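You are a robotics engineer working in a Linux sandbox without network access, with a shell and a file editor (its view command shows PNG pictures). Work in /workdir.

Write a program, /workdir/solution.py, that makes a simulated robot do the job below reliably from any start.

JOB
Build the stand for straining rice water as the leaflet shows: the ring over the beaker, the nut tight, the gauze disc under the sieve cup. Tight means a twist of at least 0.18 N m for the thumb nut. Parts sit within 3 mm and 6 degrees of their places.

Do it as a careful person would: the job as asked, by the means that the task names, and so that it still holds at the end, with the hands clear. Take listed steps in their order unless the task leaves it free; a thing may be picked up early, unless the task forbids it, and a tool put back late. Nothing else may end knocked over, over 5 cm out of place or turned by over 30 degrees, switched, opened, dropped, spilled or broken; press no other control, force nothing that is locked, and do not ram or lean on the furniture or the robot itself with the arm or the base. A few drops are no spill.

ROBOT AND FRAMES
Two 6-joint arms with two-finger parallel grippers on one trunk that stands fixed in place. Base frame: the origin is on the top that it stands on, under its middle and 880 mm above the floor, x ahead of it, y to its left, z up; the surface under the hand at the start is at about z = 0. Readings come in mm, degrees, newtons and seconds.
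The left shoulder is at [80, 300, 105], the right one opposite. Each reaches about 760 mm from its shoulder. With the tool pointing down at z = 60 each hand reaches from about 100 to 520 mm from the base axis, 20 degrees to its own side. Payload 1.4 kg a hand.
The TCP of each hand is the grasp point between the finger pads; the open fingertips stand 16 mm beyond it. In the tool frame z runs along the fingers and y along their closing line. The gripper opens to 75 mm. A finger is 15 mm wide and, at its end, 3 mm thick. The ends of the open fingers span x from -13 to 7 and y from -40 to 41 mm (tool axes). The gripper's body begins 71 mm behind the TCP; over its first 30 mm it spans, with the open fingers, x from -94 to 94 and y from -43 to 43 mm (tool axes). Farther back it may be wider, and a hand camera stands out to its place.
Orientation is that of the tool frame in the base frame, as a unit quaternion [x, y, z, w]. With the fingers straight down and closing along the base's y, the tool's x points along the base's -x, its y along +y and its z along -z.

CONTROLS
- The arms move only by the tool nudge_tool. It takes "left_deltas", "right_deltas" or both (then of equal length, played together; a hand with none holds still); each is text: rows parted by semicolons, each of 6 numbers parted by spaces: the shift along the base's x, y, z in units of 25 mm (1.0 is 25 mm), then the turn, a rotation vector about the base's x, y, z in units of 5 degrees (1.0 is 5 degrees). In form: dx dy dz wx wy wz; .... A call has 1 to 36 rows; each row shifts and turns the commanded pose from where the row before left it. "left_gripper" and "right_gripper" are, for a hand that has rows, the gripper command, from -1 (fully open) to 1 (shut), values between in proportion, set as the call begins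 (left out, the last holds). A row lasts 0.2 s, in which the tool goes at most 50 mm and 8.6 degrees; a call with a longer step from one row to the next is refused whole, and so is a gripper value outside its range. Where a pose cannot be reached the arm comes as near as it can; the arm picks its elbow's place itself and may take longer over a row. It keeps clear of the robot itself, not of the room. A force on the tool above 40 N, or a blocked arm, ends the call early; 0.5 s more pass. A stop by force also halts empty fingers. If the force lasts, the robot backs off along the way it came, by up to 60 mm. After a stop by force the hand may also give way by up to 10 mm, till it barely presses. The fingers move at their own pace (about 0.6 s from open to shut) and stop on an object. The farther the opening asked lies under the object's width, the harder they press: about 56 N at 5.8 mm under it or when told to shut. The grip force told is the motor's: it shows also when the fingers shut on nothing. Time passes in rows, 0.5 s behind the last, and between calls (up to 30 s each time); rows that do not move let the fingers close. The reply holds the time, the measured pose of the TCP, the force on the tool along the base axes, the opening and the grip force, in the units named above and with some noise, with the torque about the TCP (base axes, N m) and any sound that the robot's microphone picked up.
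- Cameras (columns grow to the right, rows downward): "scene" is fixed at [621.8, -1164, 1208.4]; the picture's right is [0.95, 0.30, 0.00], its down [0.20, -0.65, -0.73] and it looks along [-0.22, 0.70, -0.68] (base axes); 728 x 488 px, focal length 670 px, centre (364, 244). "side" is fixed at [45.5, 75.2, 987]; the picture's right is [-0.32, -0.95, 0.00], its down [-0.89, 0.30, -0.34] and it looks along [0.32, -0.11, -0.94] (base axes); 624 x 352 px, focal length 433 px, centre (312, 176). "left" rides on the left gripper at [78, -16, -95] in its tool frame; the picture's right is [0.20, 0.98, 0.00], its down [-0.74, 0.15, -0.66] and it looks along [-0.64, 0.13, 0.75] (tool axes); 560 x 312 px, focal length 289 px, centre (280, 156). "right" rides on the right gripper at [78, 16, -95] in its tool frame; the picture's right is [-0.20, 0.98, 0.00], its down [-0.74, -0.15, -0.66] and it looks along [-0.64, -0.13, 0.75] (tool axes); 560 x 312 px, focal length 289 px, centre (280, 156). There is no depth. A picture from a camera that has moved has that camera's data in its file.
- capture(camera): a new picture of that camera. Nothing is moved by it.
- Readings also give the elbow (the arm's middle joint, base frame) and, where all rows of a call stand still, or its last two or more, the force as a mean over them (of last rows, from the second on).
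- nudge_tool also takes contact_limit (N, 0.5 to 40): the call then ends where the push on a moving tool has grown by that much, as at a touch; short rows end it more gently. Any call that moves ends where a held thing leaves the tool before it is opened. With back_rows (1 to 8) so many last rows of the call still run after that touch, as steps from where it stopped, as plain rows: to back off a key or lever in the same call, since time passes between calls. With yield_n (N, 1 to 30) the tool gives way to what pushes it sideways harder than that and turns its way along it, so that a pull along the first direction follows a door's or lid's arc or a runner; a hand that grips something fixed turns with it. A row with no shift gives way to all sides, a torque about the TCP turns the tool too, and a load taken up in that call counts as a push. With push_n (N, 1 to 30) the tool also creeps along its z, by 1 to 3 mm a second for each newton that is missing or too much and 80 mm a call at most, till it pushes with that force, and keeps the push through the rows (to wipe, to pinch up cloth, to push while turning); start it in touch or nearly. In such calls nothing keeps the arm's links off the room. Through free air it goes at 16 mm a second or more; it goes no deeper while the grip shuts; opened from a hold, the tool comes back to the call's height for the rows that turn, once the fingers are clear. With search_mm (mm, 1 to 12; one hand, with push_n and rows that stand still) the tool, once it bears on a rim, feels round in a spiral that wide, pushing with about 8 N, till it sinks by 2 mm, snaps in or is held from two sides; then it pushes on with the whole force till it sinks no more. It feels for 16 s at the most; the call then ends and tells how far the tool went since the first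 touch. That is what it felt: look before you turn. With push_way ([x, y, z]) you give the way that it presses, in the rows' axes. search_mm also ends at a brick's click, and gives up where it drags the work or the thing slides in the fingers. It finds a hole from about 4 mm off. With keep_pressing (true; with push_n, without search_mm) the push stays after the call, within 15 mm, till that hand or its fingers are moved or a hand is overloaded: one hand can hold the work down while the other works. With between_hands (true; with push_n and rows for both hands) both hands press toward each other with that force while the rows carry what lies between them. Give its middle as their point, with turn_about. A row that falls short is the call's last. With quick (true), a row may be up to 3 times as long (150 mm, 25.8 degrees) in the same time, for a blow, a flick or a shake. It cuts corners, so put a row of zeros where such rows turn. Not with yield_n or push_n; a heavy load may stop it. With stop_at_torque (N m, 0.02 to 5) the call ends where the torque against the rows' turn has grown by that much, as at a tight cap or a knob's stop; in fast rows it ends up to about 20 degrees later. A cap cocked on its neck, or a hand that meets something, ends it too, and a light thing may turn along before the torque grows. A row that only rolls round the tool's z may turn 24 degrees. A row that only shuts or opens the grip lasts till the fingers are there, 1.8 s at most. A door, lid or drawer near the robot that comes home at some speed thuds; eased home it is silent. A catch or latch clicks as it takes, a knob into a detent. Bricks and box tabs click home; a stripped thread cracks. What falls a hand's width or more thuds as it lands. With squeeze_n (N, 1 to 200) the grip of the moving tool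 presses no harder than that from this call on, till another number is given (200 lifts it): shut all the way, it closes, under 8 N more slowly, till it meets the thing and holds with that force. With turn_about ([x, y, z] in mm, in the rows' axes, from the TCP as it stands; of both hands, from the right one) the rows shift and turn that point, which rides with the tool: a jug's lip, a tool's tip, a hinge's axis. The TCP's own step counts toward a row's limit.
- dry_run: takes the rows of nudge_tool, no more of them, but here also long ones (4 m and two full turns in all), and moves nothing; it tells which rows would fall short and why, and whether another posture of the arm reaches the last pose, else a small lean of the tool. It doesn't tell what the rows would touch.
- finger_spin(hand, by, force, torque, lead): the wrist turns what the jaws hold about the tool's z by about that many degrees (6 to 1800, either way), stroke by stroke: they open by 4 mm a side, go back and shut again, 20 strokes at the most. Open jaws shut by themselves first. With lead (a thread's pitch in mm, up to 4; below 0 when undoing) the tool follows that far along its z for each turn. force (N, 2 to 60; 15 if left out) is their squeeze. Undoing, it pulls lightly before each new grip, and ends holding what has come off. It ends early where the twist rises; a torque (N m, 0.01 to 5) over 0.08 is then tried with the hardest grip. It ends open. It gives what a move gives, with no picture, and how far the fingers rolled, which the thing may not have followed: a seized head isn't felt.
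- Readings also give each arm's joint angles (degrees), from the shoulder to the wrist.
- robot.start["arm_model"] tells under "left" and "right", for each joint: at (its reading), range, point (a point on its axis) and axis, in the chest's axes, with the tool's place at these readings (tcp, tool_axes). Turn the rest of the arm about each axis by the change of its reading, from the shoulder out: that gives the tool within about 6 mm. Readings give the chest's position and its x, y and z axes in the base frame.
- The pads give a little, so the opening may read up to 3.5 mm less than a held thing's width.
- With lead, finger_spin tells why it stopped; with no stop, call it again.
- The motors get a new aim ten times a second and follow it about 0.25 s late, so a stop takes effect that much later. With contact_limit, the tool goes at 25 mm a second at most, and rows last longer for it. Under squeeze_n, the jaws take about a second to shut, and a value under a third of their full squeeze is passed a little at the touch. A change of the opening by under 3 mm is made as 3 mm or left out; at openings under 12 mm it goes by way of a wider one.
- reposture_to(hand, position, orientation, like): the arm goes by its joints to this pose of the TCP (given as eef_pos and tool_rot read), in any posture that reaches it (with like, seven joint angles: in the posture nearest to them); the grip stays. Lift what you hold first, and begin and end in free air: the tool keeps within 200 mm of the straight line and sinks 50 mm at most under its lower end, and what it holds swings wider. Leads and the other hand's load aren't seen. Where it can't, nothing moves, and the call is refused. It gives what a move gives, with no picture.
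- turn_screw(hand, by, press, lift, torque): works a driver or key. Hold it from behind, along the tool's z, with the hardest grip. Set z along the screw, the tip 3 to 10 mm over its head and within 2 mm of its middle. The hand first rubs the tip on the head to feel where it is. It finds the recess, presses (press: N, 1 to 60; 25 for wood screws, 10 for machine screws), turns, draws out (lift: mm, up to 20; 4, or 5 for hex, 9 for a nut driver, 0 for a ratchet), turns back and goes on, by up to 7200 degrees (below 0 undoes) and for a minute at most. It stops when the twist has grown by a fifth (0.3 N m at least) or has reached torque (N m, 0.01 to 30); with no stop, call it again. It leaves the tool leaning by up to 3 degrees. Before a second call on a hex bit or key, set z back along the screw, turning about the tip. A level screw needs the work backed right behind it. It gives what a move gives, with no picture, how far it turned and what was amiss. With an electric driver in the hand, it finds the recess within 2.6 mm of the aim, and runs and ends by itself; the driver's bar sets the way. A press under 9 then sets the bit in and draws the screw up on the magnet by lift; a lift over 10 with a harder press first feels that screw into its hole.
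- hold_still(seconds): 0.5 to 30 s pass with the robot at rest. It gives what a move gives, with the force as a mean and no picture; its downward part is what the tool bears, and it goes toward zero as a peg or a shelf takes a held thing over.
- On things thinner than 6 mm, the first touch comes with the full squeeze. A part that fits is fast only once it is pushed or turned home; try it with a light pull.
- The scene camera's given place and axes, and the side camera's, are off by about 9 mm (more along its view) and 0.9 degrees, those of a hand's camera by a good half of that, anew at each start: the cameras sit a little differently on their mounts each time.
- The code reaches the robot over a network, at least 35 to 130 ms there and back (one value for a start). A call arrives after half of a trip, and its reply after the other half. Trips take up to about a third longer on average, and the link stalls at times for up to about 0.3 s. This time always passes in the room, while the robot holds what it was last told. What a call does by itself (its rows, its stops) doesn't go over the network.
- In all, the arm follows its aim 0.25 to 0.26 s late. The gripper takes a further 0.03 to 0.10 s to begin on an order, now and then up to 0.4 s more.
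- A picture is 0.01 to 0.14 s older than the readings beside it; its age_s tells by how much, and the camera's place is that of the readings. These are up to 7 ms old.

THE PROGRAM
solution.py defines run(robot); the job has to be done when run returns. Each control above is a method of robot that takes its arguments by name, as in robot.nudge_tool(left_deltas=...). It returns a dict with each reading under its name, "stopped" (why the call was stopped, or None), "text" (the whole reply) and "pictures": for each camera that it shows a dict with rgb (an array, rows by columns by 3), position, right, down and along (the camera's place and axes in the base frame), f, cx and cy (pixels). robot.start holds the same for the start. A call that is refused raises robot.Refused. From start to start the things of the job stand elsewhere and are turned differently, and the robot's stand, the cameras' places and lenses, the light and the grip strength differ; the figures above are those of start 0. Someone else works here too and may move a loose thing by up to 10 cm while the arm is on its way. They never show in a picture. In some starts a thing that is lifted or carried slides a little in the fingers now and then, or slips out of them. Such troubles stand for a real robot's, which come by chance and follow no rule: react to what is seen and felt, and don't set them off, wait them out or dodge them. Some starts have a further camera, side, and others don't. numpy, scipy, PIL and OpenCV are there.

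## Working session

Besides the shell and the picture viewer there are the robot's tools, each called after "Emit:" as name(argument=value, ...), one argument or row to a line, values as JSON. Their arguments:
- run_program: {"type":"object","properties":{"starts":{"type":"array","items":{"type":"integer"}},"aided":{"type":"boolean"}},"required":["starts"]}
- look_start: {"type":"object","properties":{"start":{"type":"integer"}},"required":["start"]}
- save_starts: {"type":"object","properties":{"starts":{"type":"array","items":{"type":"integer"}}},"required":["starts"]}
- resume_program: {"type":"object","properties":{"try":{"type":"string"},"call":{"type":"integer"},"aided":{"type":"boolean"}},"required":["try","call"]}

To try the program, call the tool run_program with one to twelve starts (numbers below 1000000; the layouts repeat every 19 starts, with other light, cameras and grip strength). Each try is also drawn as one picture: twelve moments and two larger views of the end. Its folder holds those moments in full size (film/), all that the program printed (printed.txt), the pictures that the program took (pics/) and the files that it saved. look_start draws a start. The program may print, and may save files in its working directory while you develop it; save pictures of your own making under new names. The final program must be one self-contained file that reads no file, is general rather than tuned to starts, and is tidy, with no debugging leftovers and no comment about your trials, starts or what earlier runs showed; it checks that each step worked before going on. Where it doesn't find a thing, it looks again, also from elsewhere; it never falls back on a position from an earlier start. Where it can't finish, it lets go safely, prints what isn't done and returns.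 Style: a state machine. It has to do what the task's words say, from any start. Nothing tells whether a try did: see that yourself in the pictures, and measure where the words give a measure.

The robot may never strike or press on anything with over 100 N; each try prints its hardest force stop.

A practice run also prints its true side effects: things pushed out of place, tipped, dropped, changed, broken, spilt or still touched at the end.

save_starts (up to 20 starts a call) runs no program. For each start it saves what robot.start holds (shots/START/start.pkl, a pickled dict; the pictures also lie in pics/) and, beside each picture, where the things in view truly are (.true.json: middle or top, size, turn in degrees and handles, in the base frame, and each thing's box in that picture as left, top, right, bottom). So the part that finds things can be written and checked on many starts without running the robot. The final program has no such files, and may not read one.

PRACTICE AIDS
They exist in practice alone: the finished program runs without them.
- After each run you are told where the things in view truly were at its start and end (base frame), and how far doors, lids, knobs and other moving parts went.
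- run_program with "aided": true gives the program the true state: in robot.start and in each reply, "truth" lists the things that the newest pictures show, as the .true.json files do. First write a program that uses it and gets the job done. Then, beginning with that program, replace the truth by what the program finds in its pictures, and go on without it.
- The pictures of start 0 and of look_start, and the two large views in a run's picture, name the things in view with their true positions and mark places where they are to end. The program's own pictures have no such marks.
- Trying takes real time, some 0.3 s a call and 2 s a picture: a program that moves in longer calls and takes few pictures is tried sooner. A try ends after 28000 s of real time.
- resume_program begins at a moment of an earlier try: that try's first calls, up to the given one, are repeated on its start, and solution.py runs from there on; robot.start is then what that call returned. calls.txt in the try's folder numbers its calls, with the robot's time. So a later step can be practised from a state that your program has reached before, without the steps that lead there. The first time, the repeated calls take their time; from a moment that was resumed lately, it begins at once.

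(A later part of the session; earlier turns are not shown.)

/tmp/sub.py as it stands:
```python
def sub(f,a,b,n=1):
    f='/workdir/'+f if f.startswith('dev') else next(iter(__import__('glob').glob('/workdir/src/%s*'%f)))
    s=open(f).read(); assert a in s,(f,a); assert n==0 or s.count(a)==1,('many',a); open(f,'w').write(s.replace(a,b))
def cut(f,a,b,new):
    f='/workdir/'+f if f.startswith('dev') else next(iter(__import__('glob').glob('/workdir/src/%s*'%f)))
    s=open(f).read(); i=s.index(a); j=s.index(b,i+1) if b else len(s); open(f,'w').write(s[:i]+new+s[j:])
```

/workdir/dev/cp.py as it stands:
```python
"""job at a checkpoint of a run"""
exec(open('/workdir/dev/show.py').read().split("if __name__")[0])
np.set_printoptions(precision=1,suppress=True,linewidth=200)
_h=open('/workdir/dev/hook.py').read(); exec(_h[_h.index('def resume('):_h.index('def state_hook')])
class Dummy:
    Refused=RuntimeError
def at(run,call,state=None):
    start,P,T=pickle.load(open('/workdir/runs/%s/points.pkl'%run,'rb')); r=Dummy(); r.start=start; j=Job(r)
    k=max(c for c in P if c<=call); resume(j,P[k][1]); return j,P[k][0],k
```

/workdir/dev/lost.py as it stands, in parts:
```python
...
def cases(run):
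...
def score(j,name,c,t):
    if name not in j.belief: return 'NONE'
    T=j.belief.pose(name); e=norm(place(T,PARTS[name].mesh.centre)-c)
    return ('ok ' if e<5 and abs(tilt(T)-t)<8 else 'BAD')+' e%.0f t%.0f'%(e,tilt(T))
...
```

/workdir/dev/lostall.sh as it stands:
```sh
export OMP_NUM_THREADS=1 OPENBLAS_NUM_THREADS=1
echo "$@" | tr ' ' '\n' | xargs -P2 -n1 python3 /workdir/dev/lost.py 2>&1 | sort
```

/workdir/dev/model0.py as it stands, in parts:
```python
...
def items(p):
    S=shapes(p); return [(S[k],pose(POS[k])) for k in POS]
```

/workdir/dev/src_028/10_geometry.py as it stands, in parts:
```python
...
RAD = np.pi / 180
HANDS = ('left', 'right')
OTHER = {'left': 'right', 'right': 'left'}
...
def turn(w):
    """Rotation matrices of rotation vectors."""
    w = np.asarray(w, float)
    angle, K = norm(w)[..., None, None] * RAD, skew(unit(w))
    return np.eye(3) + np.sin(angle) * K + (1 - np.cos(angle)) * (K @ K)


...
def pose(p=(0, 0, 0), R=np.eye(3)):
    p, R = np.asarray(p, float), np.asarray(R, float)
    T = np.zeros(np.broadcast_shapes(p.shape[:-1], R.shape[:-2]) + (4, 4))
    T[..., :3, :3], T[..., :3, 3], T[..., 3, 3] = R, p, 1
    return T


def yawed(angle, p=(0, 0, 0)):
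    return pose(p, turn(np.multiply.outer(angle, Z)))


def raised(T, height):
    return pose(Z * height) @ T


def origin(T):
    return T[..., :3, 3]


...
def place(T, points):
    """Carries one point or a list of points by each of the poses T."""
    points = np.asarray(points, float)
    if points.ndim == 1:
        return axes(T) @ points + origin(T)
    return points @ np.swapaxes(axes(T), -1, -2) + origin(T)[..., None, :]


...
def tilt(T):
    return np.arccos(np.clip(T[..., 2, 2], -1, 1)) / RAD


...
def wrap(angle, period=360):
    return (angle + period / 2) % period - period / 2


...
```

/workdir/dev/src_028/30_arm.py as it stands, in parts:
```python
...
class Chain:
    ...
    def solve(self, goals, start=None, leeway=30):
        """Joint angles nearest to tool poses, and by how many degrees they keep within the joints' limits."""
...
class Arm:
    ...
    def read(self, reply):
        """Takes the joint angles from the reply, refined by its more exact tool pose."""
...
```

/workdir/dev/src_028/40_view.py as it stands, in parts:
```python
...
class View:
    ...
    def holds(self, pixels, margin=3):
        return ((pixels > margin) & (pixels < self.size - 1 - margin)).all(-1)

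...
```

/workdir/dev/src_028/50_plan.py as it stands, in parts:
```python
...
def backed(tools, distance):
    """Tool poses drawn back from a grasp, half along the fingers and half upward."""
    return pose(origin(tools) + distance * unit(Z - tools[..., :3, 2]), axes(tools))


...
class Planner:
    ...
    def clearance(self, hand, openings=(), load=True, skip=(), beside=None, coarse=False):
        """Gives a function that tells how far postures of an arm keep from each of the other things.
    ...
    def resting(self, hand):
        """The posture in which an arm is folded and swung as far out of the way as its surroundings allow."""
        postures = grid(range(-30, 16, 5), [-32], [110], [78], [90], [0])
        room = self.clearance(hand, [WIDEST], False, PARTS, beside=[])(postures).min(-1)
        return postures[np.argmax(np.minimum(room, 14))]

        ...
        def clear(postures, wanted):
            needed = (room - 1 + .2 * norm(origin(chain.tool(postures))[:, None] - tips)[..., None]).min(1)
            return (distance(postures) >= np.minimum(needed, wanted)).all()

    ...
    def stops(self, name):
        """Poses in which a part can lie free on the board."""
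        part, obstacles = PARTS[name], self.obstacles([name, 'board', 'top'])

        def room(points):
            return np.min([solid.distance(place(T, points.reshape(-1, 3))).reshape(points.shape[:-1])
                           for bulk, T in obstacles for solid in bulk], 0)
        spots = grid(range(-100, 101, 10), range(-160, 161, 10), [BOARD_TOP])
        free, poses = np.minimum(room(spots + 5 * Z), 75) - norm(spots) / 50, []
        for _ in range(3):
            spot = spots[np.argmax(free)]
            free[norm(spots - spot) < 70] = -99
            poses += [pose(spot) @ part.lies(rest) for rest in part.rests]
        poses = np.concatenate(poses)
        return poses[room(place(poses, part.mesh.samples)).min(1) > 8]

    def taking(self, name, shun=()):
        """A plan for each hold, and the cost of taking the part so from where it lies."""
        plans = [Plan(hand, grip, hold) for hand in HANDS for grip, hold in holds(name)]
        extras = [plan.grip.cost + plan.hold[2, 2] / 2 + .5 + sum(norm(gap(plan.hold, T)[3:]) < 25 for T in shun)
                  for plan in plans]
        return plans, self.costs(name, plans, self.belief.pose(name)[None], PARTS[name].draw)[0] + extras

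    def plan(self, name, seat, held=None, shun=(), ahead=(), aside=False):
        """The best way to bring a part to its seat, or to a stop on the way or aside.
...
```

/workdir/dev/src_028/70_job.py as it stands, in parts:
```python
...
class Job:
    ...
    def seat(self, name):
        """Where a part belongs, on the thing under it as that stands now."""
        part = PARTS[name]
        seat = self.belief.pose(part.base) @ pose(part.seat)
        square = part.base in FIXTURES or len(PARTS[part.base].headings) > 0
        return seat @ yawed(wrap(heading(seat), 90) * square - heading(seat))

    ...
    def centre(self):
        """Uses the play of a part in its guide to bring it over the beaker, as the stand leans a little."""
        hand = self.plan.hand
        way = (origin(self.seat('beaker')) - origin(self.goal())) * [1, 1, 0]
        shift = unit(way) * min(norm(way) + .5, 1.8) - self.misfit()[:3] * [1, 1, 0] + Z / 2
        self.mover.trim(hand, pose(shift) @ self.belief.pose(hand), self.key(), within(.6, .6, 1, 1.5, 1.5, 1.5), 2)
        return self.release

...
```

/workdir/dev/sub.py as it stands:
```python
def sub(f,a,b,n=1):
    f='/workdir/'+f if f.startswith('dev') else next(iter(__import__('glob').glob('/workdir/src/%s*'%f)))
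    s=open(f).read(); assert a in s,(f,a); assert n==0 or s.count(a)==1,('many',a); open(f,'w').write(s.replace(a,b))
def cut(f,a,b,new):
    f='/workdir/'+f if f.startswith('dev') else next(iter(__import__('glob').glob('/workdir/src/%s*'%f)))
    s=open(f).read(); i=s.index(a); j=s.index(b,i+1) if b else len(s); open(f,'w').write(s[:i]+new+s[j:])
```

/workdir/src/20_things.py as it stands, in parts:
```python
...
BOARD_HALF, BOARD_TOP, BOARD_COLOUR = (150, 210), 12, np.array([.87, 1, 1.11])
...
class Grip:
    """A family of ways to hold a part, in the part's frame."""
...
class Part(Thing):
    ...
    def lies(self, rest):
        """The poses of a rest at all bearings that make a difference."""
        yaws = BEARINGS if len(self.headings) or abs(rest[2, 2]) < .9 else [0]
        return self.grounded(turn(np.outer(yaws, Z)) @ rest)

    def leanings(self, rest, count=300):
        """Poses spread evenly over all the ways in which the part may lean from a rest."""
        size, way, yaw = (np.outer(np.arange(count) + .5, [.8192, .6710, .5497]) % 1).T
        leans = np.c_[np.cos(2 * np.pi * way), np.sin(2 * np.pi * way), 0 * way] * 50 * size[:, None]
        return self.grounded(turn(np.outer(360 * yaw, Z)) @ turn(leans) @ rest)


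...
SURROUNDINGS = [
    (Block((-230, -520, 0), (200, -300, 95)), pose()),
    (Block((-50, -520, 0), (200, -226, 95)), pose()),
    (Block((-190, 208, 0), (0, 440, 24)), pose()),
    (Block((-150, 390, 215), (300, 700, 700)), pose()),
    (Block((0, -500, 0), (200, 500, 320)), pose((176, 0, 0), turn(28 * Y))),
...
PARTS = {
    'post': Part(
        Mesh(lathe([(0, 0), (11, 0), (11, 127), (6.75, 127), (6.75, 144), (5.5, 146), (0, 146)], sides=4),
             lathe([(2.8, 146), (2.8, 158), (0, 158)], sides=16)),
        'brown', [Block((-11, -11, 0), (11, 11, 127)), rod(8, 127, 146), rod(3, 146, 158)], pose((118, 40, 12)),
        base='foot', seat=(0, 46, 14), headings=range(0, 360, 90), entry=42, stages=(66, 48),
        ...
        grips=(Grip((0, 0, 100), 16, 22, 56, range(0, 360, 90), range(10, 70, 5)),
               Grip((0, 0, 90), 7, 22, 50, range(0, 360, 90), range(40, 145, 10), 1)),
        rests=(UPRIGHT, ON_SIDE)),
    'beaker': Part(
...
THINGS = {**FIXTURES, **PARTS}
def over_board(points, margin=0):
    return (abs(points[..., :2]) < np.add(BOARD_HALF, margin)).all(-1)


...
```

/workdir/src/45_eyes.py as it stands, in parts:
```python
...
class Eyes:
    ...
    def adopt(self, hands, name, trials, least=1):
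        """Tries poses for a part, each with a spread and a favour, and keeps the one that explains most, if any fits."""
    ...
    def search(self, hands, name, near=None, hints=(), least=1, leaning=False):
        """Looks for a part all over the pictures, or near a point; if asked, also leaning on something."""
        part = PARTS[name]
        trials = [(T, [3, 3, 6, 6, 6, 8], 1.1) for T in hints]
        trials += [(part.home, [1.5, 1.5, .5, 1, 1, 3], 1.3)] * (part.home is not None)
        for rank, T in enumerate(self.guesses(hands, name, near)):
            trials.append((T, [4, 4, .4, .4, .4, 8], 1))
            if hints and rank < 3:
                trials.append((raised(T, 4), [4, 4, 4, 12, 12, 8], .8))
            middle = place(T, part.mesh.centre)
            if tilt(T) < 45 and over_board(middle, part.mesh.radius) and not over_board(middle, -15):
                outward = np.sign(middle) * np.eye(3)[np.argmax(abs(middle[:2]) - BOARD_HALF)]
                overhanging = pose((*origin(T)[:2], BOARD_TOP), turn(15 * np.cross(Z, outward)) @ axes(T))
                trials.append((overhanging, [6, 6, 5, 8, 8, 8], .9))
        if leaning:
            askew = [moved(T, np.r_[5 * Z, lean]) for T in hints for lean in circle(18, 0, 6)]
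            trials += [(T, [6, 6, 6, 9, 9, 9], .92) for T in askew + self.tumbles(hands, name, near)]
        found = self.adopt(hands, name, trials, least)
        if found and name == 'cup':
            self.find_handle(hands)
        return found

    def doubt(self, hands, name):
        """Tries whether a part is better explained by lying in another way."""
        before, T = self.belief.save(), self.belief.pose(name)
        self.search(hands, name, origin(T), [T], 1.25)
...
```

View /workdir/v/a.png

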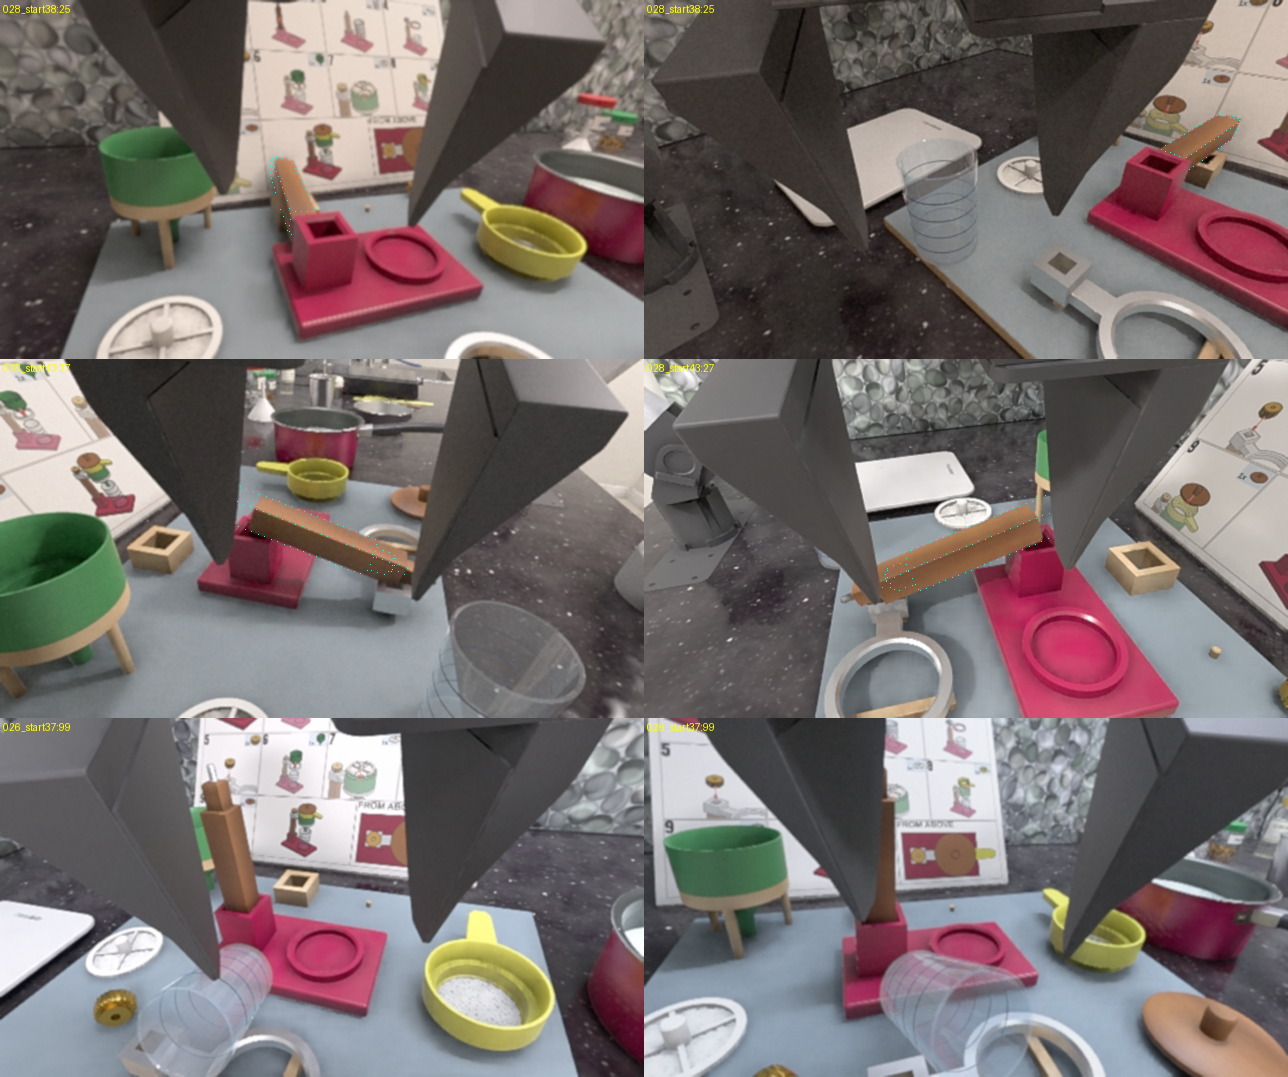

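```bash
cd /workdir && export OMP_NUM_THREADS=1 OPENBLAS_NUM_THREADS=1 && cat > /tmp/e.py <<'EOF'
exec(open('/workdir/dev/sub.py').read())
sub('45',"""        found = self.adopt(hands, name, trials, least)
        if found and name""","""        found = self.adopt(hands, name, trials, least)
        if found and leaning:       # it may as well lie the other way round, or farther along its axis
            T, middle = self.belief.pose(name), part.mesh.centre[2] * Z
            others = T @ pose(middle, turn(180 * np.array([0 * Z, X, Y]))) @ pose(-middle)
            others = others[:, None] @ pose(np.outer([0, -.4, -.2, .2, .4], middle))
            self.adopt(hands, name, [(T, [3, 3, 3, 4, 4, 4], 1 if i < 5 else .9)
                                     for i, T in enumerate(others.reshape(-1, 4, 4))], least)
        if found and name""")
EOF
python3 /tmp/e.py; grep -n "^X, Y, Z\|^X" src/10_geometry.py; sh dev/lostall.sh 028_start38 028_start40 028_start43 028_start45 028_start50 028_start56 027_start2 027_start22;  VIEWS=4 sh dev/lostall.sh 026_start37 028_start38
```

```text
21:X, Y, Z = np.eye(3)
027_start2 591 disc views 2 true [ 20. 129.  21.] 0 => ok  e1 t0 5s
027_start2 759 lid views 2 true [-112. -152.   28.] 0 => ok  e1 t0 4s
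027_start22 487 disc views 2 true [  0. 161.  21.] 0 => ok  e0 t0 5s
028_start38 25 post views 2 true [128.  43.  45.] 90 => ok  e3 t90 9s
028_start40 110 beaker views 2 true [  83. -112.   39.] 88 => ok  e1 t88 13s
028_start40 224 ring views 2 true [-72. -23.  26.] 7 => ok  e0 t7 6s
028_start40 31 post views 2 true [84. 55. 91.] 0 => ok  e0 t0 11s
028_start43 27 post views 2 true [-57.  45.  63.] 105 => ok  e1 t105 14s
028_start45 23 post views 2 true [109. 104.  23.] 90 => ok  e1 t89 12s
028_start50 31 post views 2 true [-55.  56.  64.] 105 => ok  e1 t105 13s
028_start56 30 post views 2 true [ 32. 110.  35.] 92 => ok  e1 t92 11s
026_start37 99 beaker views 4 true [-66.  19.  52.] 66 => ok  e0 t66 21s
028_start38 25 post views 4 true [128.  43.  45.] 90 => NONE 15s
```

```bash
cd /workdir && export OMP_NUM_THREADS=1 OPENBLAS_NUM_THREADS=1 && cat > dev/lostsave.py <<'EOF'
"""saves the found poses of lost parts"""
exec(open("/workdir/dev/lost.py").read().rsplit("if __name__",1)[0])
for run in sys.argv[1:]:
    for run,call,name,j,kept,near,c,t in cases(run):
        j.eyes.search(kept,name,near,[j.seat(name)],leaning=True); s=score(j,name,c,t); print(run,call,name,s)
        if s.startswith('ok'): pickle.dump((run,call,name,j.belief.values),open('/workdir/dev/found/%s_%d.pkl'%(run,call),'wb'))
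EOF
mkdir -p dev/found; echo 028_start38 028_start40 028_start43 028_start45 028_start50 028_start56 | tr ' ' '\n' | xargs -P2 -n1 python3 dev/lostsave.py; cat > dev/why.py <<'EOF'
"""why.py [PART]: can the found lost parts be taken, and if not, what is in the way"""
exec(open('/workdir/dev/cp.py').read())
import time
for f in sorted(glob.glob('/workdir/dev/found/*.pkl')):
    run,call,name,values=pickle.load(open(f,'rb'))
    if sys.argv[1:] and name not in sys.argv and run not in sys.argv: continue
    j,st,k=at(run,call); j.belief.holders.clear(); j.belief.values.update({n:values[n] for n in PARTS if n in values}); P=j.planner
    for h in HANDS: j.arms[h].reading=P.resting(h); j.arms[h].width=75
    t0=time.time(); T=j.belief.pose(name); head='%s %s %s axis %s:'%(run,name,place(T,PARTS[name].mesh.centre).round(),T[:3,2].round(2))
    try:
        p=P.plan(name,j.seat(name)); G=T@p.hold
        print(head,p.hand,p.grip.point,'lean %.0f'%tilt(G@pose(R=np.diag([-1,1,-1.]))),'direct' if p.stop is None else 'stop %s t%.0f'%(origin(p.stop).round(),tilt(p.stop)),'%.0fs'%(time.time()-t0)); continue
    except Setback: print(head,'NO WAY; can take:',np.isfinite(P.taking(name)[1]).sum(),'stops',len(P.stops(name)))
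    names=['own','unk']+['sur%d'%i for i in range(len(SURROUNDINGS))]+['trunk','top']+[n+str(i) for n,t in THINGS.items() if n in j.belief and n!=name for i in range(len(t.bulk))]+['other']; out=[]
    for h in HANDS:
      for g,hold in holds(name):
        G=T@hold
        if G[2,2]>-.25: continue
        q,m=P.solve(h,np.array([G,backed(G,35),raised(G,PARTS[name].draw)]))
        if m.min()<3: continue
        room=P.clearance(h,[g.width,g.opening],False,[name],[P.resting(OTHER[h])],True)(q).min(0)
        out.append((room.min(),h,g.point,g.roll,G[:3,2].round(2),m.min().round(),[(names[i],int(room[i])) for i in np.argsort(room)[:3]]))
    for o in sorted(out,key=lambda o:-o[0])[:4]: print('   ',*o[1:])
EOF
python3 dev/why.py
```

```text
028_start38 25 post ok  e3 t90
028_start43 27 post ok  e1 t105
028_start40 31 post ok  e0 t0
028_start40 110 beaker ok  e1 t88
028_start40 224 ring ok  e0 t7
028_start45 23 post ok  e1 t89
028_start50 31 post ok  e1 t105
028_start56 30 post ok  e1 t92
028_start38 post [125.  43.  45.] axis [ 1.  -0.1  0. ]: NO WAY; can take: 1 stops 75
    left (0, 0, 90) 0 [ 0.5 -0.  -0.9] 19.0 [('foot1', -7), ('holder0', 2), ('cone0', 23)]
    left (0, 0, 90) 0 [ 0.6 -0.1 -0.8] 42.0 [('foot1', -30), ('holder0', 2), ('foot0', 10)]
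    right (0, 0, 90) 0 [ 0.6 -0.1 -0.8] 9.0 [('foot1', -30), ('holder0', 2), ('foot0', 10)]
    right (0, 0, 90) 0 [ 0.8 -0.1 -0.6] 32.0 [('foot1', -33), ('foot0', -13), ('board0', 0)]
028_start40 beaker [  83. -113.   39.] axis [-0.1 -1.   0. ]: right (0, 0, 50) lean 3 stop [-63. 151.  38.] t88 3s
028_start40 ring [-72. -23.  26.] axis [0.1 0.  1. ]: right (0, 0, 17.5) lean 28 direct 0s
028_start40 post [84. 55. 91.] axis [-0.  0.  1.]: right (0, 0, 100) lean 30 direct 0s
028_start43 post [-58.  45.  63.] axis [-1.  -0.  -0.3]: NO WAY; can take: 0 stops 80
028_start45 post [110. 104.  23.] axis [ 1.  -0.1  0. ]: NO WAY; can take: 0 stops 77
    left (0, 0, 90) 0 [ 0.2 -0.  -1. ] 14.0 [('tripod0', -18), ('cone0', -8), ('cone2', -6)]
    left (0, 0, 90) 0 [ 0.3 -0.1 -0.9] 32.0 [('tripod0', -20), ('cone2', -9), ('cone0', -6)]
    right (0, 0, 90) 0 [ 0.8 -0.1 -0.6] 45.0 [('tripod0', -24), ('board0', -23), ('unk', -11)]
    left (0, 0, 90) 0 [ 0.8 -0.1 -0.6] 15.0 [('tripod0', -24), ('board0', -23), ('unk', -11)]
028_start50 post [-56.  56.  63.] axis [-1.   0.1 -0.3]: NO WAY; can take: 0 stops 73
    right (0, 0, 90) 0 [ 0.3  0.  -1. ] 10.0 [('beaker0', -10), ('ring0', 18), ('ring1', 28)]
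    right (0, 0, 90) 0 [ 0.1  0.  -1. ] 5.0 [('beaker0', -10), ('ring0', 17), ('ring1', 27)]
    right (0, 0, 90) 0 [ 0.8 -0.1 -0.6] 16.0 [('beaker0', -11), ('ring0', 7), ('ring1', 18)]
    right (0, 0, 90) 0 [ 0.7 -0.1 -0.7] 16.0 [('beaker0', -12), ('ring0', 13), ('ring1', 23)]
028_start56 post [ 31. 110.  35.] axis [-0.6  0.8 -0. ]: NO WAY; can take: 0 stops 75
```

```bash
cd /workdir && export OMP_NUM_THREADS=1 OPENBLAS_NUM_THREADS=1 && cat > /tmp/e.py <<'EOF'
exec(open('/workdir/dev/sub.py').read())
sub('20',"""               Grip((0, 0, 90), 7, 22, 50, range(0, 360, 90), range(40, 145, 10), 1)),
""","""               *(Grip((0, 0, z), 7, 22, 44, range(0, 360, 90), [*range(-140, -35, 10), *range(40, 145, 10)],
                      1 + abs(z - 75) / 60) for z in (20, 45, 70, 90, 112))),
""")
sub('20',"""    def leanings(self""",'''    def rolled(self, T):
        """The same pose of a part that is alike all round, turned about its axis as in its rest on the side."""
        if tilt(T) < 30 or len(self.headings) == 1:
            return T
        angle = np.arctan2(-T[2, 1], -T[2, 0]) / RAD
        return T @ yawed(angle - wrap(angle, 90) * (len(self.headings) == 4))

    def leanings(self''')
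sub('45',"""        if found and name == 'cup':
""","""        if found:
            self.belief.values[name] = part.rolled(self.belief.values[name])
        if found and name == 'cup':
""")
sub('dev/why.py',"P=j.planner\n","P=j.planner; j.belief.values[name]=PARTS[name].rolled(j.belief.values[name])\n")
sub('dev/why.py',"T[:3,2].round(2))\n    try","T[:3,2].round(2))+str(T[2,:2].round(2))\n    try")
EOF
python3 /tmp/e.py; python3 dev/why.py post
```

```text
028_start38 post [125.  43.  45.] axis [ 1.  -0.1  0. ]:[-1.  0.] NO WAY; can take: 13 stops 75
    left (0, 0, 20) 0 [ 0.3 -0.  -0.9] 24.0 [('foot1', 8), ('foot0', 9), ('board0', 23)]
    left (0, 0, 45) 0 [ 0.3 -0.  -0.9] 16.0 [('holder0', 5), ('foot1', 20), ('foot0', 23)]
    left (0, 0, 45) 0 [ 0.5 -0.  -0.9] 38.0 [('holder0', 5), ('foot1', 11), ('board0', 23)]
    right (0, 0, 45) 0 [ 0.6 -0.1 -0.8] 27.0 [('holder0', 5), ('foot1', 8), ('foot0', 14)]
028_start40 post [84. 55. 91.] axis [-0.  0.  1.]:[0. 0.] right (0, 0, 100) lean 30 direct 1s
028_start43 post [-58.  45.  63.] axis [-1.  -0.  -0.3]:[-1.  0.] right (0, 0, 70) lean 55 stop [ -60. -100.   12.] t0 4s
028_start45 post [110. 104.  23.] axis [ 1.  -0.1  0. ]:[-1.  0.] NO WAY; can take: 3 stops 77
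    right (0, 0, 20) 0 [ 0.3 -0.1 -0.9] 4.0 [('board0', 1), ('tripod0', 6), ('cone1', 10)]
    right (0, 0, 20) 0 [ 0.5 -0.1 -0.9] 6.0 [('board0', 1), ('tripod0', 6), ('foot0', 11)]
    right (0, 0, 20) 0 [ 0.7 -0.1 -0.8] 6.0 [('beaker0', -2), ('board0', 0), ('tripod0', 5)]
    right (0, 0, 20) 0 [ 0.3 -0.1 -0.9] 19.0 [('tripod0', -6), ('cone0', -3), ('cone2', 0)]
028_start50 post [-56.  56.  63.] axis [-1.   0.1 -0.3]:[-1.  -0.1] NO WAY; can take: 20 stops 73
    left (0, 0, 45) 0 [ 0.4 -0.  -0.9] 29.0 [('foot1', 16), ('beaker0', 19), ('foot0', 36)]
    left (0, 0, 45) 0 [ 0.3  0.  -1. ] 22.0 [('foot1', 15), ('beaker0', 26), ('foot0', 37)]
    left (0, 0, 45) 0 [ 0.1  0.  -1. ] 9.0 [('foot1', 15), ('beaker0', 31), ('foot0', 37)]
    right (0, 0, 45) 0 [ 0.6 -0.  -0.8] 19.0 [('beaker0', 12), ('foot1', 16), ('foot0', 36)]
028_start56 post [ 31. 110.  35.] axis [-0.6  0.8 -0. ]:[-1.  0.] left (0, 0, 70) lean 32 stop [-80. 110.  12.] t0 2s
```

```bash
cd /workdir && export OMP_NUM_THREADS=1 OPENBLAS_NUM_THREADS=1 && cat > /tmp/e.py <<'EOF'
exec(open('/workdir/dev/sub.py').read())
sub('50','''        """Poses in which a part can lie free on the board."""''','''        """Poses in which a part can lie free on the board, and a part that lies on its side also in front of it."""''')
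sub('50',"""        poses = np.concatenate(poses)
        return poses[room(place(poses, part.mesh.samples)).min(1) > 8]
""","""        if tilt(self.belief.pose(name)) > 30:
            poses += [pose((-200, y, 0)) @ part.lies(rest) for y in (-70, 70) for rest in part.rests]
        poses = np.concatenate(poses)
        points = place(poses, part.mesh.samples)
        beside = (points[..., 2].min(1) > BOARD_TOP / 2) | ~over_board(points, 10).any(1)
        return poses[(room(points).min(1) > 8) & beside]
""")
EOF
python3 /tmp/e.py; python3 dev/why.py post beaker
```

```text
028_start38 post [125.  43.  45.] axis [ 1.  -0.1  0. ]:[-1.  0.] left (0, 0, 45) lean 20 stop [-180.    6.   11.] t90 1s
028_start40 beaker [  83. -113.   39.] axis [-0.1 -1.   0. ]:[-1. -0.] right (0, 0, 50) lean 3 stop [-63. 151.  38.] t88 4s
028_start40 post [84. 55. 91.] axis [-0.  0.  1.]:[0. 0.] right (0, 0, 100) lean 30 direct 1s
028_start43 post [-58.  45.  63.] axis [-1.  -0.  -0.3]:[-1.  0.] right (0, 0, 90) lean 55 stop [-200.  -70.    0.] t0 5s
028_start45 post [110. 104.  23.] axis [ 1.  -0.1  0. ]:[-1.  0.] right (0, 0, 20) lean 21 stop [-200.    9.   11.] t90 1s
028_start50 post [-56.  56.  63.] axis [-1.   0.1 -0.3]:[-1.  -0.1] right (0, 0, 45) lean 35 stop [-180.  146.   11.] t90 2s
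028_start56 post [ 31. 110.  35.] axis [-0.6  0.8 -0. ]:[-1.  0.] left (0, 0, 70) lean 32 stop [-80. 110.  12.] t0 2s
```

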